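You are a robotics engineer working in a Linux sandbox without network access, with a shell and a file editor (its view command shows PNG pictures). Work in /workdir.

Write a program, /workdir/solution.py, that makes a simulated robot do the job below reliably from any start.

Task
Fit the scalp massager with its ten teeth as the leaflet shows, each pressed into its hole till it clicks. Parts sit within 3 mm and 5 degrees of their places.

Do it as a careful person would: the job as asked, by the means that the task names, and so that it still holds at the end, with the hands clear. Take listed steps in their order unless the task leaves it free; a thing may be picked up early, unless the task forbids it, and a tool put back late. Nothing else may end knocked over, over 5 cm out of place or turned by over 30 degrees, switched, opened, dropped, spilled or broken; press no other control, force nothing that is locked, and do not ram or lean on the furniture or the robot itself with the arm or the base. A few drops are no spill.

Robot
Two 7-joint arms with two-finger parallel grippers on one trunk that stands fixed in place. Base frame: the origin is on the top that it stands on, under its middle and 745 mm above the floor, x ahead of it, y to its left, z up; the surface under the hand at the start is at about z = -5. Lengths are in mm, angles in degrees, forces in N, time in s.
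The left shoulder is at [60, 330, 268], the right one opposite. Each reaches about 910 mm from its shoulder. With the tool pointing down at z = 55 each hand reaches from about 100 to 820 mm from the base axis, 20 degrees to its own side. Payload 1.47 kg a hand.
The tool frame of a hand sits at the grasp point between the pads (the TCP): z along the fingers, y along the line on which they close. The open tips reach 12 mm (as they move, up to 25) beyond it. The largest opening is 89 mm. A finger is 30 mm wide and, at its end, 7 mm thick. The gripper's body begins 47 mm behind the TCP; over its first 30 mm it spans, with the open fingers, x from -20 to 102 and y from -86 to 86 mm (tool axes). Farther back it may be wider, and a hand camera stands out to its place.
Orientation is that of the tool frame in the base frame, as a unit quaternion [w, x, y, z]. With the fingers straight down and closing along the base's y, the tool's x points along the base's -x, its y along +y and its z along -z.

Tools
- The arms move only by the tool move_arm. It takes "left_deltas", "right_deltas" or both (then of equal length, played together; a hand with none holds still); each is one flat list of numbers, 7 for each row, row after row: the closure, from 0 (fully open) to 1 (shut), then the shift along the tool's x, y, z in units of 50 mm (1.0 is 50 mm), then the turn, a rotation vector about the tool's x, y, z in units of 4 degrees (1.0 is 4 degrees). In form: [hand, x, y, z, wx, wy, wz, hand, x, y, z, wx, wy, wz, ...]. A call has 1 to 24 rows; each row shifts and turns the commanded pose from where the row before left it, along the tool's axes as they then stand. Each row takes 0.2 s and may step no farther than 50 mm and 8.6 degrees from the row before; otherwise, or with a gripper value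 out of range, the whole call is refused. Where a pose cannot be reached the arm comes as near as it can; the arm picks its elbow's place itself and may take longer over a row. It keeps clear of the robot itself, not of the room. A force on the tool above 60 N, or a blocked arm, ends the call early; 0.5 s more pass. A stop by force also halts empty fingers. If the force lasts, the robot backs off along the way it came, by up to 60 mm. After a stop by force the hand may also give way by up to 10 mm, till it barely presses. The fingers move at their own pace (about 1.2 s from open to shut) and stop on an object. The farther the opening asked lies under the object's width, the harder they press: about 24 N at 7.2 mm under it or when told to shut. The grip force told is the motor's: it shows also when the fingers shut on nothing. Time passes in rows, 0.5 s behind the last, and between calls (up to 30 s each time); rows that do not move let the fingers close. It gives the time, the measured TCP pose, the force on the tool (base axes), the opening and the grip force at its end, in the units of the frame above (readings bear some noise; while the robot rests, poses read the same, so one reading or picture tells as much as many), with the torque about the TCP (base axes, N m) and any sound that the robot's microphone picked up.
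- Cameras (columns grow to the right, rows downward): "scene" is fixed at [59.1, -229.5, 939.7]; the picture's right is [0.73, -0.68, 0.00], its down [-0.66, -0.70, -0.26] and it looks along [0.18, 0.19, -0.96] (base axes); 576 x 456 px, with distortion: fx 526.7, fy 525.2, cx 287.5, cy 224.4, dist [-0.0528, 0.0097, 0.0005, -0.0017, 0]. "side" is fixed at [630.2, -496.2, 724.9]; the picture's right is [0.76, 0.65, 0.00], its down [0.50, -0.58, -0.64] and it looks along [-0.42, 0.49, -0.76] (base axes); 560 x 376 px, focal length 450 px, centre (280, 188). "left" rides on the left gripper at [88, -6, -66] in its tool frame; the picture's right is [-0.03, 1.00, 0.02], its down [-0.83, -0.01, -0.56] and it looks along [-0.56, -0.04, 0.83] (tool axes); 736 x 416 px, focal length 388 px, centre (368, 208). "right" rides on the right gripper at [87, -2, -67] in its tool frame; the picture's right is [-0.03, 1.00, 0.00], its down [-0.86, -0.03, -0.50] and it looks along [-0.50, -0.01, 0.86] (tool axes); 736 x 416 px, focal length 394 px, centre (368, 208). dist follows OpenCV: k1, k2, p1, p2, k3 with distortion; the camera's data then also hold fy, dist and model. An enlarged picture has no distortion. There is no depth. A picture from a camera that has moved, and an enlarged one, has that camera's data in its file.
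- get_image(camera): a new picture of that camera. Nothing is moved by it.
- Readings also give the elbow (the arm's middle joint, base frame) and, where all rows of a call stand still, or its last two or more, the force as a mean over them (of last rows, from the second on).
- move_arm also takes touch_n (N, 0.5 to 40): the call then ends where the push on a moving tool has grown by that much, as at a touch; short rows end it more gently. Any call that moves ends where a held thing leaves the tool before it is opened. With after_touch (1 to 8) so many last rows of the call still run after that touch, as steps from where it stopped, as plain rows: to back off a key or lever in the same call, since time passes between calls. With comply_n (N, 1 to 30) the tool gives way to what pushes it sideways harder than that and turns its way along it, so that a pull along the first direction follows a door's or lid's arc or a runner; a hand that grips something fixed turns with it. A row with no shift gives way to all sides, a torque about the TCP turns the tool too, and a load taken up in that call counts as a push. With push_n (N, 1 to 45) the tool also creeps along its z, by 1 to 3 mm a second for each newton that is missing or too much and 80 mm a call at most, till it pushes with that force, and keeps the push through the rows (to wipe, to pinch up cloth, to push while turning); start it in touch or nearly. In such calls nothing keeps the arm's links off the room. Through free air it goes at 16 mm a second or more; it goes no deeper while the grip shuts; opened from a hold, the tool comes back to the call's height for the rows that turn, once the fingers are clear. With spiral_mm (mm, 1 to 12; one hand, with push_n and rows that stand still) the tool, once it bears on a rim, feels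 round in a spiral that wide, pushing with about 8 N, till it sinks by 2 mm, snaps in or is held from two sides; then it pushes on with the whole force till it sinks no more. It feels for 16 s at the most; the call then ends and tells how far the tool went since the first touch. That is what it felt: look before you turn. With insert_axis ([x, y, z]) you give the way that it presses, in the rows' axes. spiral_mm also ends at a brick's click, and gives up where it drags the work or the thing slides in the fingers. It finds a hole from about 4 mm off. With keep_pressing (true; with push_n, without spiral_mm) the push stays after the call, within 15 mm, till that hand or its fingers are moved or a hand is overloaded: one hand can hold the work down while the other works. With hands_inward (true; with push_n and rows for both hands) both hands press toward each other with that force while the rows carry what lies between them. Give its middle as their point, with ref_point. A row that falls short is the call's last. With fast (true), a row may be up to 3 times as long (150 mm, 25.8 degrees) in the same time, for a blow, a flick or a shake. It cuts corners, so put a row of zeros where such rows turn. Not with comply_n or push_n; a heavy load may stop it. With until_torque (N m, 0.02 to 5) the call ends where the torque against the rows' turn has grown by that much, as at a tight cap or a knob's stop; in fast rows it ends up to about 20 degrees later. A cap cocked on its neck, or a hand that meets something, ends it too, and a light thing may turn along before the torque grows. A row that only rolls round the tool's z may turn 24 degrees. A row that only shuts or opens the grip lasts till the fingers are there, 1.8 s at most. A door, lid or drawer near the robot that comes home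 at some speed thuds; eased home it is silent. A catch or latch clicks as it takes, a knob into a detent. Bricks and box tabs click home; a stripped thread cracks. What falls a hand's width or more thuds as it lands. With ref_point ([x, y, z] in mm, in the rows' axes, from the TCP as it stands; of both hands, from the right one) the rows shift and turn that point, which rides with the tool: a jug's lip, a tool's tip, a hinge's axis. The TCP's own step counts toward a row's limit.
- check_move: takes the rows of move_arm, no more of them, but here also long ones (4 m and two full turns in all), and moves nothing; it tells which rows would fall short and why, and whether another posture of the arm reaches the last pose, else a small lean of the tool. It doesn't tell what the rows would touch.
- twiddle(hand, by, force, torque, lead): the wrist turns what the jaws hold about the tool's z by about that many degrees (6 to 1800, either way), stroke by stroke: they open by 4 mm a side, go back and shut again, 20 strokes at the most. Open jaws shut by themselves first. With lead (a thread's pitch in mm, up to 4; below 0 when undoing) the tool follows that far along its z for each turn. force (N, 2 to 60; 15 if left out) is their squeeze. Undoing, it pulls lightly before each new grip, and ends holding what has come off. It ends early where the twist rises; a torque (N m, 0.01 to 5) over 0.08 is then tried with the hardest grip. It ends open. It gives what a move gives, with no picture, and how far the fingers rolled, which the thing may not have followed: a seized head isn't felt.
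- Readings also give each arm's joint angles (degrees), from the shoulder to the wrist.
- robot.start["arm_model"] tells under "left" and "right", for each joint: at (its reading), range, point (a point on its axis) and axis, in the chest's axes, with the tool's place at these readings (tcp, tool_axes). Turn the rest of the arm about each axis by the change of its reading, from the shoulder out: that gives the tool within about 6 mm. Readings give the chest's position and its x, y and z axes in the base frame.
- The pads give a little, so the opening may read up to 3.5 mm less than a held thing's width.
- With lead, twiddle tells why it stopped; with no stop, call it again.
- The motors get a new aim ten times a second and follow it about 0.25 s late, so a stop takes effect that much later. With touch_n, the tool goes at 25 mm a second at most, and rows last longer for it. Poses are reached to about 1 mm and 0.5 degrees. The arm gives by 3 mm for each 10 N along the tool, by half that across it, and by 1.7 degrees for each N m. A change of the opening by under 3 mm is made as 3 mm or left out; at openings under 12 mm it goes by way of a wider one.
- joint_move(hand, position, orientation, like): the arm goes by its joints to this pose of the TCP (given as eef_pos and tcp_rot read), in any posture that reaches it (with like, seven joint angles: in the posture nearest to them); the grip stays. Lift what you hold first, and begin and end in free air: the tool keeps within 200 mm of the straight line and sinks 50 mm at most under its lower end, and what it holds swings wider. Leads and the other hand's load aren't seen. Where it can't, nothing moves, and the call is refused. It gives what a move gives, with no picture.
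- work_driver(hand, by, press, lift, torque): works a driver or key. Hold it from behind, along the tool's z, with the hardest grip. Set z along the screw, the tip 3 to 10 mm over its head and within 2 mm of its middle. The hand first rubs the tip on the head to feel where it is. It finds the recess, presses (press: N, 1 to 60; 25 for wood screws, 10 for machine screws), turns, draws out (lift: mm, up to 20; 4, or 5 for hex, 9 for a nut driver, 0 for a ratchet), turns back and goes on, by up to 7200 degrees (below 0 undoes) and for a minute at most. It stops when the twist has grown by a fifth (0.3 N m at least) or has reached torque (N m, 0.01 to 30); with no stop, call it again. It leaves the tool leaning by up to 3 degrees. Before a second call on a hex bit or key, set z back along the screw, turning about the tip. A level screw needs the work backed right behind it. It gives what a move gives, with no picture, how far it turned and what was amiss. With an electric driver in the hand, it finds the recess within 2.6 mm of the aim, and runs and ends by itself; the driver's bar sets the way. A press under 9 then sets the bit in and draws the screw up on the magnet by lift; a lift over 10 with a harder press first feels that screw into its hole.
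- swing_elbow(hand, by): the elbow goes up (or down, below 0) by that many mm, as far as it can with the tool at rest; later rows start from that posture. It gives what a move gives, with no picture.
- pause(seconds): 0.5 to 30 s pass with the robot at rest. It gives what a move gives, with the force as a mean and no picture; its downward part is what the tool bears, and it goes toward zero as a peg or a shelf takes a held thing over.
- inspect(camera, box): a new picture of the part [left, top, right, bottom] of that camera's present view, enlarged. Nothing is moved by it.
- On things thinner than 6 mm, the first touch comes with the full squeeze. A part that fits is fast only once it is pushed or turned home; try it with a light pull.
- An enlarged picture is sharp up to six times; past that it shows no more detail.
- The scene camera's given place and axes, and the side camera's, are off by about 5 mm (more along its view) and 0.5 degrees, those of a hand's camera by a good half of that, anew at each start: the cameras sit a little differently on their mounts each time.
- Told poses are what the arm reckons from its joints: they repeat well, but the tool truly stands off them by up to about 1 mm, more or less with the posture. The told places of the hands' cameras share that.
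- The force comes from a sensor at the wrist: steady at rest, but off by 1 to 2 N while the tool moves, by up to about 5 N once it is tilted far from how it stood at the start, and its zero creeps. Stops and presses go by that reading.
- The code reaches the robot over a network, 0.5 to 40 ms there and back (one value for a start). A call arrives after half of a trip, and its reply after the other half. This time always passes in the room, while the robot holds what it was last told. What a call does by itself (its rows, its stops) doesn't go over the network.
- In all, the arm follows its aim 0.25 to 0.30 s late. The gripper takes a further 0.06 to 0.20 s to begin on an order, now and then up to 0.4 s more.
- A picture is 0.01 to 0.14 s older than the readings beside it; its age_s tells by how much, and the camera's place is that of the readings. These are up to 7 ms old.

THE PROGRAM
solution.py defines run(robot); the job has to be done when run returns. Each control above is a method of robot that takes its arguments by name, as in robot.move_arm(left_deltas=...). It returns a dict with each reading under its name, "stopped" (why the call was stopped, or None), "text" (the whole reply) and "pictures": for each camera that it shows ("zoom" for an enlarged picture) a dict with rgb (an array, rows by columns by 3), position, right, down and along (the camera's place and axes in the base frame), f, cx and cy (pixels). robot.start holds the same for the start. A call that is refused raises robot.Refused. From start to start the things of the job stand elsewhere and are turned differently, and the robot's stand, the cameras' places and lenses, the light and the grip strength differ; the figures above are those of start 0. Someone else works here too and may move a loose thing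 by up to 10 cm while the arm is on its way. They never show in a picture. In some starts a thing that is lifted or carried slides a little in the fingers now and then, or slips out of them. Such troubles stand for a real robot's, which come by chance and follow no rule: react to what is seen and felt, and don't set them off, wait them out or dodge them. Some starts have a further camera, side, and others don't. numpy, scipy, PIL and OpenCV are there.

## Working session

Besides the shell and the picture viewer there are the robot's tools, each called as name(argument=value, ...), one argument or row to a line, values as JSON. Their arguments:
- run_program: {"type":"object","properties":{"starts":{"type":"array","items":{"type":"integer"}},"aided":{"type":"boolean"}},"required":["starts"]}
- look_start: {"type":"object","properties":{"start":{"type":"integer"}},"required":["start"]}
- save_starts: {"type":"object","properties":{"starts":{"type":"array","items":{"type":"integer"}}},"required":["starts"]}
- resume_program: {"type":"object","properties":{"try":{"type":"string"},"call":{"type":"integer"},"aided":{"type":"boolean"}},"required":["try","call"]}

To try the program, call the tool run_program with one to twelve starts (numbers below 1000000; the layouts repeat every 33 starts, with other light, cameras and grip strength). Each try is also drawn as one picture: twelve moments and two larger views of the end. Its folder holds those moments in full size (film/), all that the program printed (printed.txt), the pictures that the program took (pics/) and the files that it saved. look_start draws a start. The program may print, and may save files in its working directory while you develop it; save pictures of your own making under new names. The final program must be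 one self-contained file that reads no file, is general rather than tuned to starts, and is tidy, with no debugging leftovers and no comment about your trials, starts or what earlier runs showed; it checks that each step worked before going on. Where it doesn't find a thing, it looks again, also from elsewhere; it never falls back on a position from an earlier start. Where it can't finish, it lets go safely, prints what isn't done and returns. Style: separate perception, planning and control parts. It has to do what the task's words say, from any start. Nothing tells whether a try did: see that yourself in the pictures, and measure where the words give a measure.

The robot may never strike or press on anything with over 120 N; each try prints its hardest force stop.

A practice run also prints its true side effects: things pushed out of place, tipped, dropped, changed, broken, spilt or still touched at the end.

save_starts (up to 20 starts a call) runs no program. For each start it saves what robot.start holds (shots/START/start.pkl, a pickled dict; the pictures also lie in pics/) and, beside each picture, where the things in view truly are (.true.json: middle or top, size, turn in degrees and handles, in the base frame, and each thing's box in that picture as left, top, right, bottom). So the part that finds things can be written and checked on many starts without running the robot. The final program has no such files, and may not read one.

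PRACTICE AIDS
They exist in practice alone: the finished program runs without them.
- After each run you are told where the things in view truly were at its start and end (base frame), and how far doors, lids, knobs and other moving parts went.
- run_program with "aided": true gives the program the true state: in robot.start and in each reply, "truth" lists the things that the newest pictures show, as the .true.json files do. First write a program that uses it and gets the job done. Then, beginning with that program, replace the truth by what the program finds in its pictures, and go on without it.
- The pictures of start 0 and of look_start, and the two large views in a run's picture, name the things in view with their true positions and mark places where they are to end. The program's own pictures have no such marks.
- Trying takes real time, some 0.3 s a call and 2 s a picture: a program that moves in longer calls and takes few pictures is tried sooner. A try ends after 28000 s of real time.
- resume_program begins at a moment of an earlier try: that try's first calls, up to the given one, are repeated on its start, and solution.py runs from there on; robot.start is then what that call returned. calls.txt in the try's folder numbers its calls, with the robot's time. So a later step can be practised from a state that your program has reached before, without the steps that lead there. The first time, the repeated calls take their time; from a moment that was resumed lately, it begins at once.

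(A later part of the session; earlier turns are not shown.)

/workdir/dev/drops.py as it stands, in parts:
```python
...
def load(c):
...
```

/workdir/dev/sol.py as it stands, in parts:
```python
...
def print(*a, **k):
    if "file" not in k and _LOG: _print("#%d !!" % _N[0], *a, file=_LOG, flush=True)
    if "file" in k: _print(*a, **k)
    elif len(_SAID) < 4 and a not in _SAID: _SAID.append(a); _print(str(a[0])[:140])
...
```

run_program(
  starts=[424,425,426,427,428,429,430,431,432,433,434,435],
)

```text
start 424: the program ran to its end; ended at 931 s after 545 calls; force stops 0; side effects: none; picture: runs/045_start424/film.png
truly, at the start (base frame, mm): long wooden tooth middle [219.0, 365.0, 30.0], turned -130.0 degrees; medium wooden tooth middle [215.0, -93.0, 26.0], turned -53.0 degrees; short wooden tooth middle [255.0, 288.0, -2.0], turned 0.0 degrees; medium wooden tooth middle [244.0, -56.0, 26.0], turned -27.0 degrees; long wooden tooth middle [148.0, -45.0, 30.0], turned -132.0 degrees; long wooden tooth middle [267.0, 359.0, 30.0], turned 122.0 degrees; medium wooden tooth middle [238.0, 322.0, 26.0], turned 33.0 degrees; short wooden tooth middle [227.0, 403.0, -3.0], turned 100.0 degrees; medium wooden tooth middle [196.0, -51.0, 26.0], turned 144.0 degrees; long wooden tooth middle [167.0, -88.0, 30.0], turned 116.0 degrees; leaflet middle [481.0, 218.0, 131.0], turned -94.0 degrees; yellow coarse sieve middle [6.0, 780.0, 5.0], turned -80.0 degrees; orange rice basket middle [110.0, 835.0, 12.0], turned -60.0 degrees; small steel beaker middle [222.0, 767.0, 20.0], turned -67.0 degrees; tooth rack middle [193.0, -71.0, 2.0], turned -97.0 degrees; wooden massager back middle [196.0, 143.0, 5.0], turned -95.0 degrees
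truly, at the end (base frame, mm): long wooden tooth middle [188.0, 158.0, 31.0], turned 132.0 degrees; medium wooden tooth middle [195.0, 215.0, 27.0], turned 153.0 degrees; short wooden tooth middle [217.0, 184.0, 23.0], turned 25.0 degrees; medium wooden tooth middle [219.0, 203.0, 27.0], turned -20.0 degrees; long wooden tooth middle [221.0, 222.0, 31.0], turned 102.0 degrees; long wooden tooth middle [198.0, 234.0, 31.0], turned -22.0 degrees; medium wooden tooth middle [191.0, 177.0, 27.0], turned -35.0 degrees; short wooden tooth middle [193.0, 196.0, 23.0], turned 24.0 degrees; medium wooden tooth middle [214.0, 165.0, 27.0], turned 5.0 degrees; long wooden tooth middle [212.0, 146.0, 31.0], turned -39.0 degrees; wooden massager back middle [199.0, 144.0, 5.0], turned -97.0 degrees; green rubber mat middle [196.0, 142.0, -5.0], turned -95.0 degrees; tooth rack middle [243.0, 316.0, 2.0], turned -97.0 degrees; yellow coarse sieve middle [6.0, 780.0, 5.0], turned -80.0 degrees; tooth rack middle [193.0, -71.0, 2.0], turned -97.0 degrees; orange rice basket middle [110.0, 835.0, 12.0], turned -60.0 degrees
At hole 3 of the near row: the fingers did not get the loose tooth.
All ten teeth have clicked home.

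start 425: the program ran to its end; ended at 589 s after 435 calls; force stops 0; side effects: none; picture: runs/045_start425/film.png
truly, at the start (base frame, mm): long wooden tooth middle [314.0, -205.0, 32.0], turned -132.0 degrees; medium wooden tooth middle [270.0, -192.0, 28.0], turned -77.0 degrees; short wooden tooth middle [257.0, -259.0, 1.0], turned 76.0 degrees; medium wooden tooth middle [279.0, -236.0, 28.0], turned 91.0 degrees; long wooden tooth middle [600.0, -515.0, 32.0], turned -141.0 degrees; long wooden tooth middle [348.0, -173.0, 32.0], turned 107.0 degrees; medium wooden tooth middle [555.0, -513.0, 28.0], turned -36.0 degrees; short wooden tooth middle [305.0, -101.0, 1.0], turned 158.0 degrees; medium wooden tooth middle [575.0, -554.0, 28.0], turned 55.0 degrees; long wooden tooth middle [305.0, -160.0, 32.0], turned -151.0 degrees; leaflet middle [638.0, -202.0, 136.0], turned -34.0 degrees; tooth rack middle [300.0, -190.0, 5.0], turned 132.0 degrees; wooden massager back middle [439.0, -334.0, 8.0], turned -42.0 degrees; green rubber mat middle [440.0, -334.0, -2.0], turned -42.0 degrees; muslin middle [126.0, 43.0, 17.0], its own corners [[221.0, 55.0, -3.0], [127.0, 122.0, -3.0], [53.0, 48.0, -3.0], [183.0, -73.0, -3.0]], 21% lying open; tooth rack middle [584.0, -504.0, 5.0], turned 146.0 degrees
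truly, at the end (base frame, mm): long wooden tooth middle [421.0, -332.0, 34.0], turned 170.0 degrees; medium wooden tooth middle [381.0, -294.0, 30.0], turned 46.0 degrees; short wooden tooth middle [394.0, -307.0, 26.0], turned -42.0 degrees; medium wooden tooth middle [408.0, -319.0, 30.0], turned 19.0 degrees; long wooden tooth middle [445.0, -320.0, 34.0], turned 70.0 degrees; long wooden tooth middle [390.0, -270.0, 34.0], turned 170.0 degrees; medium wooden tooth middle [404.0, -283.0, 30.0], turned -49.0 degrees; short wooden tooth middle [417.0, -295.0, 26.0], turned 109.0 degrees; medium wooden tooth middle [431.0, -308.0, 30.0], turned 162.0 degrees; long wooden tooth middle [367.0, -282.0, 34.0], turned -74.0 degrees; wooden massager back middle [439.0, -331.0, 8.0], turned -42.0 degrees; green rubber mat middle [440.0, -334.0, -2.0], turned -42.0 degrees; tooth rack middle [301.0, -190.0, 5.0], turned 133.0 degrees; leaflet middle [638.0, -202.0, 136.0], turned -34.0 degrees; tooth rack middle [584.0, -504.0, 5.0], turned 146.0 degrees
All ten teeth have clicked home.

start 426: the program ran to its end; ended at 703 s after 488 calls; force stops 0; side effects: none; picture: runs/045_start426/film.png
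truly, at the start (base frame, mm): long wooden tooth middle [359.0, 346.0, 38.0], turned 31.0 degrees; medium wooden tooth middle [328.0, 384.0, 34.0], turned 165.0 degrees; short wooden tooth middle [287.0, 419.0, 4.0], turned 77.0 degrees; medium wooden tooth middle [351.0, -51.0, 34.0], turned 56.0 degrees; long wooden tooth middle [251.0, -47.0, 38.0], turned -140.0 degrees; long wooden tooth middle [378.0, 391.0, 38.0], turned 178.0 degrees; medium wooden tooth middle [274.0, -90.0, 34.0], turned -35.0 degrees; short wooden tooth middle [333.0, 307.0, 4.0], turned 173.0 degrees; medium wooden tooth middle [325.0, -92.0, 34.0], turned -2.0 degrees; long wooden tooth middle [301.0, -49.0, 38.0], turned -93.0 degrees; leaflet middle [533.0, 48.0, 129.0], turned -86.0 degrees; tooth rack middle [331.0, 363.0, 9.0], turned -82.0 degrees; tooth rack middle [300.0, -70.0, 9.0], turned -92.0 degrees; wooden massager back middle [310.0, 127.0, 12.0], turned -97.0 degrees; green rubber mat middle [310.0, 126.0, 1.0], turned -97.0 degrees; muslin middle [384.0, 639.0, 20.0], its own corners [[456.0, 575.0, 0.0], [445.0, 690.0, 1.0], [341.0, 697.0, 0.0], [335.0, 519.0, 0.0]], 21% lying open
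truly, at the end (base frame, mm): long wooden tooth middle [300.0, 142.0, 40.0], turned -66.0 degrees; medium wooden tooth middle [302.0, 162.0, 35.0], turned 83.0 degrees; short wooden tooth middle [329.0, 168.0, 31.0], turned -113.0 degrees; medium wooden tooth middle [332.0, 188.0, 35.0], turned 127.0 degrees; long wooden tooth middle [309.0, 221.0, 40.0], turned -115.0 degrees; long wooden tooth middle [325.0, 129.0, 40.0], turned 51.0 degrees; medium wooden tooth middle [307.0, 201.0, 35.0], turned -42.0 degrees; short wooden tooth middle [304.0, 181.0, 31.0], turned 157.0 degrees; medium wooden tooth middle [327.0, 149.0, 35.0], turned 145.0 degrees; long wooden tooth middle [334.0, 208.0, 40.0], turned -54.0 degrees; wooden massager back middle [311.0, 127.0, 12.0], turned -96.0 degrees; green rubber mat middle [310.0, 126.0, 1.0], turned -97.0 degrees; leaflet middle [533.0, 48.0, 129.0], turned -86.0 degrees; tooth rack middle [300.0, -70.0, 9.0], turned -92.0 degrees; tooth rack middle [331.0, 363.0, 9.0], turned -82.0 degrees
At hole 4 of the far row: the left arm was stopped on its way (stopped in row 5 (left hand): the held thing left the tool; the commanded pose is now the measured one).
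At hole 4 of the far row: the tooth slipped out of the fingers.
All ten teeth have clicked home.

start 427: the program ran to its end; ended at 694 s after 503 calls; force stops 0; side effects: none; picture: runs/045_start427/film.png
truly, at the start (base frame, mm): long wooden tooth middle [208.0, 149.0, 33.0], turned -111.0 degrees; medium wooden tooth middle [292.0, -275.0, 30.0], turned -30.0 degrees; short wooden tooth middle [330.0, -297.0, 26.0], turned 168.0 degrees; medium wooden tooth middle [279.0, 123.0, 30.0], turned 160.0 degrees; long wooden tooth middle [251.0, 156.0, 33.0], turned 157.0 degrees; long wooden tooth middle [369.0, -275.0, 33.0], turned 160.0 degrees; medium wooden tooth middle [295.0, 163.0, 30.0], turned 78.0 degrees; short wooden tooth middle [186.0, 98.0, 3.0], turned -115.0 degrees; medium wooden tooth middle [331.0, -254.0, 30.0], turned 59.0 degrees; long wooden tooth middle [370.0, -232.0, 33.0], turned 97.0 degrees; leaflet middle [483.0, 109.0, 128.0], turned -75.0 degrees; tooth rack middle [340.0, -270.0, 8.0], turned -61.0 degrees; tooth rack middle [254.0, 138.0, 8.0], turned -81.0 degrees; wooden massager back middle [302.0, -55.0, 10.0], turned -82.0 degrees; green rubber mat middle [302.0, -56.0, 1.0], turned -82.0 degrees; muslin middle [222.0, 422.0, 20.0], its own corners [[310.0, 383.0, -1.0], [264.0, 489.0, 0.0], [163.0, 464.0, -1.0], [212.0, 293.0, -1.0]], 21% lying open
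truly, at the end (base frame, mm): long wooden tooth middle [293.0, -42.0, 35.0], turned -130.0 degrees; medium wooden tooth middle [290.0, -25.0, 31.0], turned -156.0 degrees; short wooden tooth middle [287.0, -8.0, 27.0], turned 84.0 degrees; medium wooden tooth middle [309.0, 4.0, 31.0], turned 146.0 degrees; long wooden tooth middle [282.0, 27.0, 35.0], turned -73.0 degrees; long wooden tooth middle [317.0, -48.0, 35.0], turned 45.0 degrees; medium wooden tooth middle [314.0, -30.0, 31.0], turned 26.0 degrees; short wooden tooth middle [311.0, -13.0, 27.0], turned 151.0 degrees; medium wooden tooth middle [285.0, 10.0, 31.0], turned 157.0 degrees; long wooden tooth middle [306.0, 22.0, 35.0], turned 137.0 degrees; wooden massager back middle [306.0, -53.0, 10.0], turned -81.0 degrees; green rubber mat middle [302.0, -56.0, 1.0], turned -82.0 degrees; leaflet middle [483.0, 109.0, 128.0], turned -75.0 degrees; tooth rack middle [254.0, 138.0, 8.0], turned -81.0 degrees; tooth rack middle [340.0, -270.0, 8.0], turned -61.0 degrees; orange rice basket middle [19.0, 518.0, 20.0], turned -58.0 degrees
At hole 3 of the near row: the right arm was stopped on its way (stopped in row 13 (right hand): the held thing left the tool; the commanded pose is now the measured one).
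At hole 3 of the near row: the tooth slipped out of the fingers.
All ten teeth have clicked home.

start 428: the program ran to its end; ended at 573 s after 410 calls; force stops 0; side effects: none; picture: runs/045_start428/film.png
truly, at the start (base frame, mm): long wooden tooth middle [226.0, -345.0, 35.0], turned 88.0 degrees; medium wooden tooth middle [276.0, -336.0, 31.0], turned 117.0 degrees; short wooden tooth middle [150.0, 78.0, 0.0], turned 17.0 degrees; medium wooden tooth middle [261.0, 23.0, 31.0], turned -3.0 degrees; long wooden tooth middle [208.0, -391.0, 35.0], turned -122.0 degrees; long wooden tooth middle [258.0, -383.0, 35.0], turned -116.0 degrees; medium wooden tooth middle [162.0, 0.0, 31.0], turned -42.0 degrees; short wooden tooth middle [227.0, 59.0, 27.0], turned -176.0 degrees; medium wooden tooth middle [212.0, 11.0, 31.0], turned -97.0 degrees; long wooden tooth middle [177.0, 47.0, 35.0], turned -138.0 degrees; leaflet middle [479.0, -87.0, 134.0], turned -72.0 degrees; wooden massager back middle [228.0, -162.0, 7.0], turned -85.0 degrees; tooth rack middle [207.0, 32.0, 5.0], turned 103.0 degrees; green rubber mat middle [228.0, -163.0, -3.0], turned -85.0 degrees
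truly, at the end (base frame, mm): long wooden tooth middle [207.0, -67.0, 36.0], turned -177.0 degrees; medium wooden tooth middle [212.0, -128.0, 32.0], turned -149.0 degrees; short wooden tooth middle [238.0, -115.0, 27.0], turned -10.0 degrees; medium wooden tooth middle [236.0, -95.0, 32.0], turned 92.0 degrees; long wooden tooth middle [214.0, -148.0, 36.0], turned 2.0 degrees; long wooden tooth middle [241.0, -156.0, 36.0], turned -7.0 degrees; medium wooden tooth middle [209.0, -87.0, 32.0], turned -20.0 degrees; short wooden tooth middle [210.0, -108.0, 27.0], turned 157.0 degrees; medium wooden tooth middle [239.0, -135.0, 32.0], turned -153.0 degrees; long wooden tooth middle [234.0, -75.0, 36.0], turned 2.0 degrees; wooden massager back middle [228.0, -160.0, 8.0], turned -85.0 degrees; green rubber mat middle [228.0, -163.0, -3.0], turned -85.0 degrees; tooth rack middle [207.0, 32.0, 5.0], turned 103.0 degrees; leaflet middle [479.0, -87.0, 134.0], turned -72.0 degrees; tooth rack middle [255.0, -362.0, 5.0], turned 100.0 degrees
All ten teeth have clicked home.

start 429: the program ran to its end; ended at 2045 s after 1748 calls; force stops 0; side effects: none; picture: runs/045_start429/film.png
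truly, at the start (base frame, mm): long wooden tooth middle [328.0, -315.0, 33.0], turned 98.0 degrees; medium wooden tooth middle [231.0, -302.0, 29.0], turned -104.0 degrees; short wooden tooth middle [185.0, 65.0, 0.0], turned -177.0 degrees; medium wooden tooth middle [317.0, 120.0, 29.0], turned -27.0 degrees; long wooden tooth middle [268.0, 116.0, 33.0], turned -114.0 degrees; long wooden tooth middle [298.0, -352.0, 33.0], turned 164.0 degrees; medium wooden tooth middle [296.0, 78.0, 29.0], turned 138.0 degrees; short wooden tooth middle [365.0, 78.0, 0.0], turned -180.0 degrees; medium wooden tooth middle [280.0, -308.0, 29.0], turned -13.0 degrees; long wooden tooth middle [250.0, -345.0, 33.0], turned -121.0 degrees; leaflet middle [541.0, -190.0, 121.0], turned -99.0 degrees; tooth rack middle [277.0, -328.0, 4.0], turned -98.0 degrees; wooden massager back middle [311.0, -116.0, 7.0], turned -91.0 degrees; green rubber mat middle [311.0, -117.0, -3.0], turned -91.0 degrees; tooth rack middle [270.0, 96.0, 4.0], turned -85.0 degrees
truly, at the end (base frame, mm): long wooden tooth middle [324.0, -111.0, 34.0], turned 8.0 degrees; medium wooden tooth middle [300.0, -81.0, 30.0], turned -46.0 degrees; short wooden tooth middle [300.0, -62.0, 26.0], turned 15.0 degrees; medium wooden tooth middle [326.0, -53.0, 30.0], turned 47.0 degrees; long wooden tooth middle [327.0, -34.0, 34.0], turned 77.0 degrees; long wooden tooth middle [302.0, -24.0, 34.0], turned -107.0 degrees; medium wooden tooth middle [325.0, -92.0, 30.0], turned 107.0 degrees; short wooden tooth middle [325.0, -72.0, 26.0], turned -152.0 degrees; medium wooden tooth middle [301.0, -43.0, 30.0], turned 60.0 degrees; long wooden tooth middle [76.0, -760.0, 0.0], turned 27.0 degrees; yellow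 coarse sieve middle [-71.0, 546.0, 6.0], turned -136.0 degrees; tooth rack middle [277.0, -328.0, 4.0], turned -98.0 degrees; orange rice basket middle [61.0, 525.0, 16.0], turned -85.0 degrees
At hole 3 of the near row: the fingers did not get the loose tooth.
At hole 5 of the near row: the right arm was stopped on its way (stopped in row 5 (right hand): the held thing left the tool; the commanded pose is now the measured one).
At hole 5 of the near row: the tooth slipped out of the fingers.
At hole 5 of the near row: the loose tooth is not where it was.
At hole 5 of the near row: no long tooth is in reach.
At hole 5 of the near row: no long tooth is in reach.
At hole 5 of the near row: no long tooth is in reach.
At hole 5 of the near row: no long tooth is in reach.
At hole 5 of the near row: no long tooth is in reach.
At hole 5 of the near row: no long tooth is in reach.
At hole 5 of the near row: no long tooth is in reach.
Giving up: hole 5 of the near row could not be fitted.
Not done: long tooth in hole 5 of the near row

start 430: the program ran to its end; ended at 657 s after 460 calls; force stops 0; side effects: none; picture: runs/045_start430/film.png
truly, at the start (base frame, mm): long wooden tooth middle [303.0, 186.0, 28.0], turned 44.0 degrees; medium wooden tooth middle [30.0, -206.0, 24.0], turned 23.0 degrees; short wooden tooth middle [228.0, 201.0, -3.0], turned -93.0 degrees; medium wooden tooth middle [346.0, 169.0, 24.0], turned 150.0 degrees; long wooden tooth middle [69.0, -184.0, 28.0], turned 94.0 degrees; long wooden tooth middle [28.0, -161.0, 28.0], turned 111.0 degrees; medium wooden tooth middle [70.0, -228.0, 24.0], turned 65.0 degrees; short wooden tooth middle [204.0, 158.0, -3.0], turned -38.0 degrees; medium wooden tooth middle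 [310.0, 141.0, 24.0], turned 14.0 degrees; long wooden tooth middle [109.0, -206.0, 28.0], turned -80.0 degrees; leaflet middle [416.0, -107.0, 127.0], turned -105.0 degrees; tooth rack middle [296.0, 168.0, 1.0], turned -111.0 degrees; wooden massager back middle [211.0, -45.0, 4.0], turned -117.0 degrees; green rubber mat middle [210.0, -46.0, -6.0], turned -117.0 degrees; muslin middle [464.0, 391.0, 13.0], its own corners [[501.0, 303.0, -7.0], [541.0, 411.0, -6.0], [450.0, 462.0, -7.0], [368.0, 304.0, -7.0]], 21% lying open
truly, at the end (base frame, mm): long wooden tooth middle [258.0, 19.0, 29.0], turned 137.0 degrees; medium wooden tooth middle [233.0, 22.0, 26.0], turned -18.0 degrees; short wooden tooth middle [224.0, 6.0, 22.0], turned -119.0 degrees; medium wooden tooth middle [250.0, 3.0, 26.0], turned -161.0 degrees; long wooden tooth middle [225.0, -46.0, 29.0], turned 80.0 degrees; long wooden tooth middle [208.0, -27.0, 29.0], turned 118.0 degrees; medium wooden tooth middle [216.0, -10.0, 26.0], turned 39.0 degrees; short wooden tooth middle [242.0, -13.0, 22.0], turned 4.0 degrees; medium wooden tooth middle [233.0, -30.0, 26.0], turned -29.0 degrees; long wooden tooth middle [241.0, 38.0, 29.0], turned -61.0 degrees; wooden massager back middle [213.0, -43.0, 4.0], turned -117.0 degrees; green rubber mat middle [210.0, -46.0, -6.0], turned -117.0 degrees; leaflet middle [416.0, -107.0, 127.0], turned -105.0 degrees; tooth rack middle [296.0, 168.0, 1.0], turned -111.0 degrees; tooth rack middle [59.0, -200.0, 1.0], turned -119.0 degrees
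At hole 5 of the near row: the tooth has swung in the fingers.
At hole 5 of the near row: the tooth has swung in the fingers.
All ten teeth have clicked home.

start 431: the program ran to its end; ended at 764 s after 511 calls; force stops 0; side effects: none; picture: runs/045_start431/film.png
truly, at the start (base frame, mm): long wooden tooth middle [93.0, -30.0, 30.0], turned 29.0 degrees; medium wooden tooth middle [91.0, -77.0, 26.0], turned -95.0 degrees; short wooden tooth middle [367.0, 323.0, -3.0], turned -107.0 degrees; medium wooden tooth middle [133.0, -57.0, 26.0], turned -175.0 degrees; long wooden tooth middle [348.0, 301.0, 30.0], turned -6.0 degrees; long wooden tooth middle [173.0, -84.0, 30.0], turned 63.0 degrees; medium wooden tooth middle [388.0, 274.0, 26.0], turned -65.0 degrees; short wooden tooth middle [412.0, 212.0, -3.0], turned 47.0 degrees; medium wooden tooth middle [131.0, -104.0, 26.0], turned 157.0 degrees; long wooden tooth middle [345.0, 255.0, 30.0], turned 107.0 degrees; leaflet middle [426.0, -22.0, 125.0], turned -119.0 degrees; muslin middle [542.0, 470.0, 14.0], its own corners [[573.0, 380.0, -7.0], [620.0, 485.0, -6.0], [533.0, 542.0, -7.0], [440.0, 390.0, -7.0]], 21% lying open; orange rice basket middle [464.0, 655.0, 14.0], turned -121.0 degrees; wooden massager back middle [252.0, 105.0, 5.0], turned -115.0 degrees; green rubber mat middle [251.0, 104.0, -5.0], turned -115.0 degrees; tooth rack middle [337.0, 285.0, 2.0], turned -125.0 degrees
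truly, at the end (base frame, mm): long wooden tooth middle [247.0, 121.0, 31.0], turned -70.0 degrees; medium wooden tooth middle [255.0, 138.0, 27.0], turned 165.0 degrees; short wooden tooth middle [264.0, 155.0, 23.0], turned -175.0 degrees; medium wooden tooth middle [274.0, 119.0, 27.0], turned 84.0 degrees; long wooden tooth middle [265.0, 102.0, 31.0], turned -123.0 degrees; long wooden tooth middle [280.0, 189.0, 31.0], turned 79.0 degrees; medium wooden tooth middle [290.0, 153.0, 27.0], turned -2.0 degrees; short wooden tooth middle [282.0, 136.0, 23.0], turned 153.0 degrees; medium wooden tooth middle [272.0, 172.0, 27.0], turned 175.0 degrees; long wooden tooth middle [299.0, 170.0, 31.0], turned -173.0 degrees; wooden massager back middle [253.0, 104.0, 5.0], turned -116.0 degrees; green rubber mat middle [251.0, 104.0, -5.0], turned -115.0 degrees; leaflet middle [426.0, -22.0, 125.0], turned -119.0 degrees; tooth rack middle [337.0, 285.0, 2.0], turned -125.0 degrees; tooth rack middle [122.0, -74.0, 2.0], turned -124.0 degrees
At hole 1 of the near row: the tooth slipped out of the fingers.
All ten teeth have clicked home.

start 432: the program ran to its end; ended at 698 s after 482 calls; force stops 0; side effects: none; picture: runs/045_start432/film.png
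truly, at the start (base frame, mm): long wooden tooth middle [288.0, -304.0, 30.0], turned 136.0 degrees; medium wooden tooth middle [316.0, 76.0, 25.0], turned 62.0 degrees; short wooden tooth middle [191.0, 135.0, -5.0], turned 89.0 degrees; medium wooden tooth middle [315.0, -345.0, 25.0], turned 172.0 degrees; long wooden tooth middle [216.0, 63.0, 30.0], turned -144.0 degrees; long wooden tooth middle [236.0, 108.0, 30.0], turned 87.0 degrees; medium wooden tooth middle [286.0, 114.0, 25.0], turned -107.0 degrees; short wooden tooth middle [184.0, 101.0, -5.0], turned 96.0 degrees; medium wooden tooth middle [266.0, 69.0, 25.0], turned 71.0 degrees; long wooden tooth middle [264.0, -347.0, 30.0], turned 149.0 degrees; leaflet middle [520.0, -18.0, 130.0], turned -67.0 degrees; wooden massager back middle [273.0, -107.0, 3.0], turned -83.0 degrees; green rubber mat middle [274.0, -108.0, -8.0], turned -83.0 degrees; tooth rack middle [314.0, -324.0, 0.0], turned 92.0 degrees; tooth rack middle [264.0, 90.0, 0.0], turned 97.0 degrees; muslin middle [255.0, 383.0, 11.0], its own corners [[339.0, 337.0, -9.0], [302.0, 446.0, -8.0], [199.0, 430.0, -9.0], [233.0, 255.0, -9.0]], 21% lying open
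truly, at the end (base frame, mm): long wooden tooth middle [252.0, -14.0, 30.0], turned -128.0 degrees; medium wooden tooth middle [281.0, -41.0, 26.0], turned 143.0 degrees; short wooden tooth middle [283.0, -61.0, 22.0], turned -72.0 degrees; medium wooden tooth middle [258.0, -73.0, 26.0], turned 116.0 degrees; long wooden tooth middle [279.0, -21.0, 30.0], turned 73.0 degrees; long wooden tooth middle [287.0, -100.0, 30.0], turned 61.0 degrees; medium wooden tooth middle [254.0, -34.0, 26.0], turned 50.0 degrees; short wooden tooth middle [256.0, -53.0, 22.0], turned -174.0 degrees; medium wooden tooth middle [285.0, -80.0, 26.0], turned 17.0 degrees; long wooden tooth middle [260.0, -93.0, 30.0], turned -116.0 degrees; wooden massager back middle [274.0, -105.0, 3.0], turned -84.0 degrees; green rubber mat middle [274.0, -108.0, -8.0], turned -83.0 degrees; tooth rack middle [264.0, 90.0, 0.0], turned 97.0 degrees; leaflet middle [520.0, -18.0, 130.0], turned -67.0 degrees; tooth rack middle [314.0, -324.0, 0.0], turned 92.0 degrees; muslin middle [255.0, 383.0, 11.0], its own corners [[339.0, 337.0, -9.0], [302.0, 446.0, -8.0], [199.0, 430.0, -9.0], [233.0, 255.0, -9.0]], 21% lying open
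At hole 2 of the near row: the left arm was stopped on its way (stopped in row 16 (left hand): the held thing left the tool; the commanded pose is now the measured one).
At hole 2 of the near row: the tooth slipped out of the fingers.
All ten teeth have clicked home.

start 433: the program ran to its end; ended at 852 s after 524 calls; force stops 0; side effects: none; picture: runs/045_start433/film.png
truly, at the start (base frame, mm): long wooden tooth middle [232.0, 310.0, 29.0], turned 83.0 degrees; medium wooden tooth middle [261.0, -87.0, 25.0], turned 15.0 degrees; short wooden tooth middle [211.0, 378.0, -3.0], turned -12.0 degrees; medium wooden tooth middle [270.0, -42.0, 25.0], turned 85.0 degrees; long wooden tooth middle [206.0, 348.0, 29.0], turned 84.0 degrees; long wooden tooth middle [253.0, 351.0, 29.0], turned -95.0 degrees; medium wooden tooth middle [181.0, -74.0, 25.0], turned -7.0 degrees; short wooden tooth middle [278.0, 348.0, -3.0], turned 84.0 degrees; medium wooden tooth middle [217.0, -103.0, 25.0], turned -135.0 degrees; long wooden tooth middle [226.0, -58.0, 29.0], turned 9.0 degrees; leaflet middle [492.0, 99.0, 118.0], turned -75.0 degrees; small steel beaker middle [95.0, 737.0, 19.0], turned -57.0 degrees; muslin middle [218.0, 619.0, 13.0], its own corners [[299.0, 569.0, -7.0], [269.0, 680.0, -6.0], [165.0, 669.0, -7.0], [190.0, 493.0, -7.0]], 21% lying open; orange rice basket middle [0.0, 718.0, 12.0], turned -141.0 degrees; teal soaking cup middle [101.0, 884.0, 16.0], turned -97.0 degrees; wooden massager back middle [210.0, 129.0, 4.0], turned -86.0 degrees
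truly, at the end (base frame, mm): long wooden tooth middle [197.0, 215.0, 30.0], turned 9.0 degrees; medium wooden tooth middle [224.0, 150.0, 26.0], turned -72.0 degrees; short wooden tooth middle [198.0, 178.0, 22.0], turned -163.0 degrees; medium wooden tooth middle [223.0, 188.0, 26.0], turned 132.0 degrees; long wooden tooth middle [200.0, 140.0, 30.0], turned -9.0 degrees; long wooden tooth middle [224.0, 131.0, 30.0], turned 175.0 degrees; medium wooden tooth middle [198.0, 196.0, 26.0], turned -125.0 degrees; short wooden tooth middle [223.0, 169.0, 22.0], turned 137.0 degrees; medium wooden tooth middle [199.0, 159.0, 26.0], turned 77.0 degrees; long wooden tooth middle [222.0, 206.0, 30.0], turned 25.0 degrees; wooden massager back middle [212.0, 128.0, 4.0], turned -88.0 degrees; green rubber mat middle [210.0, 128.0, -6.0], turned -86.0 degrees; yellow coarse sieve middle [-113.0, 800.0, 4.0], turned -120.0 degrees; tooth rack middle [210.0, 327.0, 2.0], turned -87.0 degrees; orange rice basket middle [0.0, 718.0, 12.0], turned -141.0 degrees; tooth rack middle [232.0, -76.0, 2.0], turned -71.0 degrees
All ten teeth have clicked home.

start 434: the program ran to its end; ended at 701 s after 466 calls; force stops 0; side effects: none; picture: runs/045_start434/film.png
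truly, at the start (base frame, mm): long wooden tooth middle [272.0, 92.0, 36.0], turned 26.0 degrees; medium wooden tooth middle [319.0, 94.0, 32.0], turned 92.0 degrees; short wooden tooth middle [195.0, 147.0, 3.0], turned -79.0 degrees; medium wooden tooth middle [246.0, 131.0, 32.0], turned -105.0 degrees; long wooden tooth middle [224.0, 90.0, 36.0], turned 5.0 degrees; long wooden tooth middle [317.0, -338.0, 36.0], turned 50.0 degrees; medium wooden tooth middle [276.0, -363.0, 32.0], turned -74.0 degrees; short wooden tooth middle [297.0, 169.0, 3.0], turned -161.0 degrees; medium wooden tooth middle [276.0, -316.0, 32.0], turned -20.0 degrees; long wooden tooth middle [294.0, 133.0, 36.0], turned 172.0 degrees; leaflet middle [501.0, -187.0, 138.0], turned -89.0 degrees; tooth rack middle [271.0, 112.0, 8.0], turned 92.0 degrees; tooth rack middle [307.0, -321.0, 8.0], turned 121.0 degrees; wooden massager back middle [276.0, -80.0, 10.0], turned -85.0 degrees; green rubber mat middle [276.0, -81.0, 0.0], turned -85.0 degrees
truly, at the end (base frame, mm): long wooden tooth middle [281.0, 0.0, 37.0], turned -134.0 degrees; medium wooden tooth middle [283.0, -19.0, 33.0], turned 37.0 degrees; short wooden tooth middle [259.0, -31.0, 29.0], turned 169.0 degrees; medium wooden tooth middle [286.0, -57.0, 33.0], turned -160.0 degrees; long wooden tooth middle [256.0, 7.0, 37.0], turned 160.0 degrees; long wooden tooth middle [262.0, -68.0, 37.0], turned 23.0 degrees; medium wooden tooth middle [257.0, -12.0, 33.0], turned 20.0 degrees; short wooden tooth middle [284.0, -38.0, 29.0], turned -87.0 degrees; medium wooden tooth middle [260.0, -50.0, 33.0], turned -5.0 degrees; long wooden tooth middle [288.0, -76.0, 37.0], turned 132.0 degrees; wooden massager back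 middle [275.0, -80.0, 10.0], turned -85.0 degrees; green rubber mat middle [276.0, -81.0, 0.0], turned -85.0 degrees; tooth rack middle [271.0, 111.0, 8.0], turned 93.0 degrees; leaflet middle [501.0, -187.0, 138.0], turned -89.0 degrees; tooth rack middle [307.0, -321.0, 8.0], turned 121.0 degrees; muslin middle [276.0, 411.0, 20.0], its own corners [[358.0, 361.0, -1.0], [326.0, 472.0, 0.0], [222.0, 459.0, -1.0], [250.0, 284.0, -1.0]], 21% lying open
At hole 4 of the near row: the right arm was stopped on its way (stopped in row 6 (right hand): the held thing left the tool; the commanded pose is now the measured one).
At hole 4 of the near row: the tooth slipped out of the fingers.
All ten teeth have clicked home.

start 435: the program ran to its end; ended at 573 s after 416 calls; force stops 0; side effects: none; picture: runs/045_start435/film.png
truly, at the start (base frame, mm): long wooden tooth middle [230.0, 88.0, 33.0], turned -49.0 degrees; medium wooden tooth middle [309.0, -290.0, 29.0], turned 31.0 degrees; short wooden tooth middle [185.0, 61.0, -1.0], turned -62.0 degrees; medium wooden tooth middle [275.0, 107.0, 29.0], turned -73.0 degrees; long wooden tooth middle [192.0, 116.0, 33.0], turned -137.0 degrees; long wooden tooth middle [356.0, -278.0, 33.0], turned 162.0 degrees; medium wooden tooth middle [343.0, -323.0, 29.0], turned -131.0 degrees; short wooden tooth middle [335.0, 90.0, -1.0], turned -9.0 degrees; medium wooden tooth middle [282.0, 155.0, 29.0], turned 143.0 degrees; long wooden tooth middle [237.0, 135.0, 33.0], turned -129.0 degrees; leaflet middle [539.0, -110.0, 125.0], turned -78.0 degrees; wooden massager back middle [267.0, -95.0, 6.0], turned -82.0 degrees; tooth rack middle [314.0, -310.0, 4.0], turned -76.0 degrees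; green rubber mat middle [268.0, -96.0, -4.0], turned -82.0 degrees; tooth rack middle [245.0, 117.0, 4.0], turned -67.0 degrees; muslin middle [239.0, 395.0, 16.0], its own corners [[324.0, 351.0, -5.0], [285.0, 459.0, -4.0], [183.0, 441.0, -5.0], [220.0, 267.0, -5.0]], 21% lying open
truly, at the end (base frame, mm): long wooden tooth middle [281.0, -89.0, 34.0], turned -70.0 degrees; medium wooden tooth middle [252.0, -63.0, 29.0], turned -67.0 degrees; short wooden tooth middle [250.0, -44.0, 25.0], turned 97.0 degrees; medium wooden tooth middle [274.0, -31.0, 29.0], turned 9.0 degrees; long wooden tooth middle [255.0, -82.0, 34.0], turned -159.0 degrees; long wooden tooth middle [271.0, -11.0, 34.0], turned -117.0 degrees; medium wooden tooth middle [247.0, -24.0, 29.0], turned -78.0 degrees; short wooden tooth middle [276.0, -50.0, 25.0], turned 142.0 degrees; medium wooden tooth middle [279.0, -69.0, 29.0], turned 75.0 degrees; long wooden tooth middle [245.0, -5.0, 34.0], turned -3.0 degrees; wooden massager back middle [269.0, -94.0, 6.0], turned -83.0 degrees; green rubber mat middle [268.0, -96.0, -4.0], turned -82.0 degrees; tooth rack middle [245.0, 117.0, 4.0], turned -67.0 degrees; yellow coarse sieve middle [-87.0, 471.0, 6.0], turned -75.0 degrees; leaflet middle [539.0, -110.0, 125.0], turned -78.0 degrees; tooth rack middle [314.0, -310.0, 4.0], turned -76.0 degrees
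All ten teeth have clicked home.
```

View /workdir/runs/045_start429/film.png

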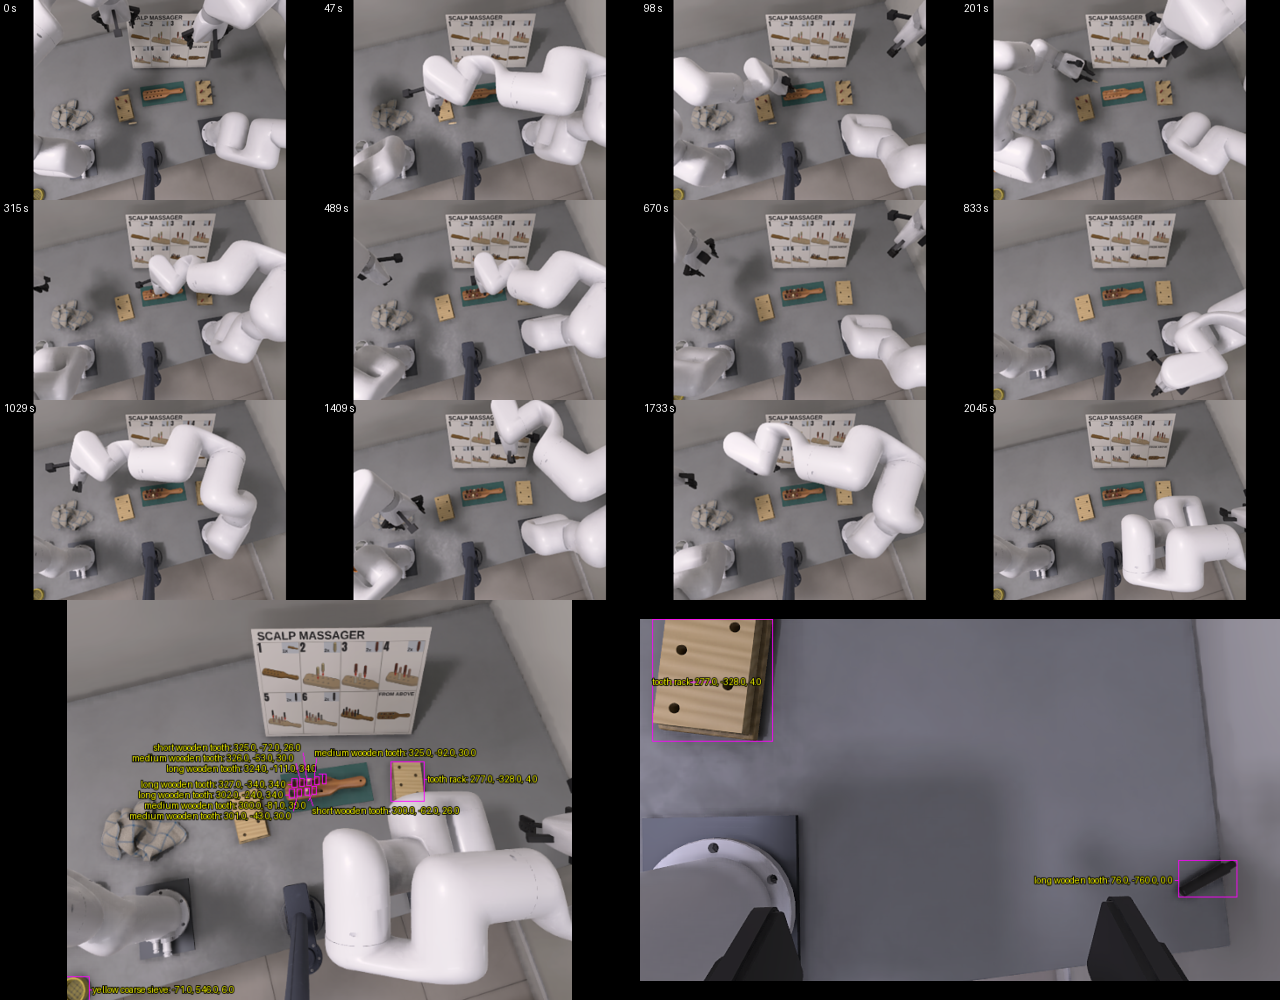

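```bash
cd /workdir/runs/045_start429; ls; ls pics | wc -l; grep -n "left the tool" calls.txt | cut -c1-300; head -c 1200 calls.txt; ls pics | sed -n 150,260p | tr '\n' ' '
```

```text
calls.txt
film
film.png
pics
printed.txt
solution.py
1434
1 8.5 s check_move
2 11.1 s move_arm
3 11.1 s check_move
4 12.9 s joint_move
5 15.0 s move_arm
6 15.0 s get_image
7 16.6 s check_move
8 18.4 s move_arm
9 18.5 s inspect
10 18.8 s check_move
11 21.6 s move_arm
12 21.6 s inspect
13 22.4 s get_image
14 22.5 s get_image
15 23.3 s check_move
16 25.6 s move_arm
17 25.6 s get_image
18 26.1 s inspect
19 28.2 s check_move
20 32.3 s move_arm
21 32.3 s get_image
22 32.8 s inspect
23 36.1 s check_move
24 39.8 s move_arm
25 39.8 s check_move
26 42.2 s move_arm
27 43.9 s joint_move
28 45.3 s move_arm
29 45.4 s get_image
30 47.1 s inspect
31 47.3 s inspect
32 51.2 s move_arm
33 52.6 s check_move
34 55.7 s move_arm
35 57.1 s joint_move
36 58.7 s move_arm
37 58.8 s check_move
38 61.4 s move_arm
39 62.9 s joint_move
40 66.1 s move_arm
41 67.8 s joint_move
42 71.0 s move_arm
43 71.0 s inspect
44 72.5 s move_arm
45 74.7 s move_arm
46 77.3 s move_arm
47 78.1 s move_arm
48 79.5 s move_arm
49 80.9 s move_arm
50 81.2 s check_move
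51 85.8 s move_arm
52 85.8 s inspect
53 85.9 s inspect
54 87.2 s move_arm
55 87.2 s inspect
56 87.3 s inspect
57 88.7 s move_arm
58 90.7 s move_arm
59 92.1 s move_arm
60 92.9 s move_arm
61 94.0 s move_arm
62 94.1 s inspect
63 94.1096_zoom.png 1101_right.json 1101_right.png 1102_zoom.json 1102_zoom.png 1103_zoom.json 1103_zoom.png 1106_right.json 1106_right.png 1107_zoom.json 1107_zoom.png 1108_zoom.json 1108_zoom.png 1109_zoom.json 1109_zoom.png 1114_zoom.json 1114_zoom.png 1119_zoom.json 1119_zoom.png 1124_left.json 1124_left.png 1127_left.json 1127_left.png 1131_left.json 1131_left.png 1134_right.json 1134_right.png 1137_right.json 1137_right.png 1140_right.json 1140_right.png 1145_right.json 1145_right.png 1148_right.json 1148_right.png 1151_right.json 1151_right.png 1156_right.json 1156_right.png 1157_zoom.json 1157_zoom.png 115_zoom.json 115_zoom.png 1160_right.json 1160_right.png 1161_zoom.json 1161_zoom.png 1162_zoom.json 1162_zoom.png 1163_zoom.json 1163_zoom.png 1166_right.json 1166_right.png 1167_zoom.json 1167_zoom.png 1168_zoom.json 1168_zoom.png 1169_zoom.json 1169_zoom.png 1170_zoom.json 1170_zoom.png 1175_left.json 1175_left.png 1176_zoom.json 1176_zoom.png 1177_zoom.json 1177_zoom.png 1178_zoom.json 1178_zoom.png 1179_zoom.json 1179_zoom.png 1180_zoom.json 1180_zoom.png 1185_right.json 1185_right.png 1186_zoom.json 1186_zoom.png 1187_zoom.json 1187_zoom.png 1192_left.json 1192_left.png 1193_zoom.json 1193_zoom.png 1194_zoom.json 1194_zoom.png 1195_zoom.json 1195_zoom.png 1196_zoom.json 1196_zoom.png 1197_zoom.json 1197_zoom.png 1201_right.json 1201_right.png 1202_zoom.json 1202_zoom.png 1203_zoom.json 1203_zoom.png 1204_zoom.json 1204_zoom.png 1205_zoom.json 1205_zoom.png 1206_zoom.json 1206_zoom.png 1209_right.json 1209_right.png 1210_zoom.json 1210_zoom.png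 1211_zoom.json 1211_zoom.png 1212_zoom.json 1212_zoom.png 
```

```bash
cd /workdir/runs/045_start429; sed -n 410,520p calls.txt | awk '{printf "%s:%s:%s  ",$1,$2,substr($4,1,7)}'; echo; python - <<'E'
import json,glob,numpy as np
fs=sorted(glob.glob('pics/*_right.json')+glob.glob('pics/*_left.json'),key=lambda f:int(f.split('/')[1].split('_')[0]))
T=np.array([76,-760,0.])
for f in fs:
    n=int(f.split('/')[1].split('_')[0])
    if n<400 or n>800: continue
    j=json.load(open(f)); p=np.array(j['position']); a=np.array(j['along']); d=T-p
    z=d@a; u=j['cx']+j['f']*(d@j['right'])/z; v=j['cy']+j['f']*(d@j['down'])/z
    c=p-a*p[2]/a[2]
    print(f[5:-5],np.round(c[:2]),'IN' if z>0 and 0<u<736 and 0<v<416 else '',round(u),round(v))
E
```

```text
410:577.9:get_ima  411:578.5:check_m  412:581.9:move_ar  413:581.9:get_ima  414:582.5:check_m  415:585.9:move_ar  416:585.9:get_ima  417:588.9:check_m  418:592.3:move_ar  419:592.4:inspect  420:592.7:check_m  421:595.8:move_ar  422:595.8:inspect  423:596.2:check_m  424:601.3:move_ar  425:601.3:inspect  426:603.5:check_m  427:606.0:move_ar  428:608.0:move_ar  429:608.0:get_ima  430:609.6:inspect  431:609.7:inspect  432:609.9:inspect  433:610.0:inspect  434:610.2:inspect  435:610.7:check_m  436:612.7:move_ar  437:614.0:joint_m  438:615.2:move_ar  439:615.2:get_ima  440:616.9:inspect  441:617.0:inspect  442:617.2:inspect  443:617.3:inspect  444:617.5:inspect  445:619.1:check_m  446:621.1:move_ar  447:621.2:check_m  448:623.6:move_ar  449:623.6:get_ima  450:625.3:inspect  451:625.4:inspect  452:625.5:inspect  453:625.7:inspect  454:625.8:inspect  455:627.5:check_m  456:629.7:move_ar  457:629.8:check_m  458:632.2:move_ar  459:632.3:inspect  460:632.8:check_m  461:634.8:move_ar  462:634.8:inspect  463:635.4:check_m  464:636.4:move_ar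  465:636.5:get_ima  466:637.0:check_m  467:640.4:move_ar  468:640.5:get_ima  469:641.0:check_m  470:644.5:move_ar  471:644.5:get_ima  472:646.8:check_m  473:647.8:move_ar  474:647.9:get_ima  475:648.4:check_m  476:651.8:move_ar  477:651.9:get_ima  478:652.4:check_m  479:655.4:move_ar  480:655.5:get_ima  481:658.5:check_m  482:660.5:move_ar  483:660.6:check_m  484:662.6:move_ar  485:662.6:get_ima  486:664.3:check_m  487:666.6:move_ar  488:668.0:joint_m  489:670.2:move_ar  490:670.2:check_m  491:673.1:move_ar  492:673.1:get_ima  493:673.7:check_m  494:677.1:move_ar  495:677.1:get_ima  496:678.6:check_m  497:681.4:move_ar  498:681.4:get_ima  499:683.0:inspect  500:684.6:check_m  501:687.4:move_ar  502:687.4:check_m  503:689.7:move_ar  504:689.7:get_ima  505:691.6:check_m  506:695.9:move_ar  507:697.3:joint_m  508:700.5:move_ar  509:701.9:joint_m  510:703.2:move_ar  511:703.3:get_ima  512:704.9:inspect  513:705.1:inspect  514:705.2:inspect  515:705.4:inspect  516:705.6:inspect  517:706.1:check_m  518:708.1:move_ar  519:708.2:get_ima  520:709.7:inspect  
450_right [ 269. -306.]  -53 528
456_right [ 194. -363.] IN 511 399
459_right [ 177. -245.]  1419 -78
462_right [ 267. -269.]  8632 -70093
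476_left [268. 176.]  2387 -8044
486_right [ 273. -314.]  886 -441
496_right [285. -93.]  1287 -12
513_left [278. 119.]  390 1442
516_left [246. 106.]  3427 -567
519_left [251.  74.]  641 572
522_right [ 207. -261.]  1748 -402
525_right [ 196. -379.] IN 586 375
528_right [ 278. -427.] IN 207 399
533_right [ 313. -121.]  -118 575
541_left [ 273. -102.]  1074 401
544_left [293. -74.]  -1811 2874
547_left [ 201. -187.]  135 -585
553_right [ 389. -269.]  357 713
560_right [ 173. -383.]  219 -282
569_right [ 401. -378.]  630 -369
577_right [ 151. -106.]  1242 -499
583_right [ 386. -102.]  1392 -513
591_right [ 176. -525.]  236 -99
595_right [ 404. -520.]  680 -200
602_right [145.  27.]  1391 6
650_right [-120. -231.]  -337 -98
660_right [-132. -340.] IN 511 413
663_right [ -48. -290.] IN 94 407
666_right [-232. -302.]  1008 164
678_left [269. 175.]  2302 -7567
687_right [ 272. -314.]  735 -276
694_right [297. -87.]  1179 -1057
712_left [285. 118.]  800 1518
715_left [251. 112.]  -31895 16897
718_left [248.  80.]  802 542
721_right [ 228. -246.]  3130 -1695
724_right [ 185. -354.] IN 700 340
727_right [ 252. -423.] IN 305 409
732_right [ 288. -123.]  465 616
735_right [279. -90.]  1819 -127
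739_right [ 320. -111.]  -630 374
747_right [ 221. -316.]  -99 450
754_right [ 175. -126.]  -459 544
764_right [ 160. -412.]  393 686
774_right [177.  13.]  -630 659
784_right [ 156. -544.] IN 538 399
790_right [171. 149.]  -630 1065
799_right [ 395. -270.]  66 675
```

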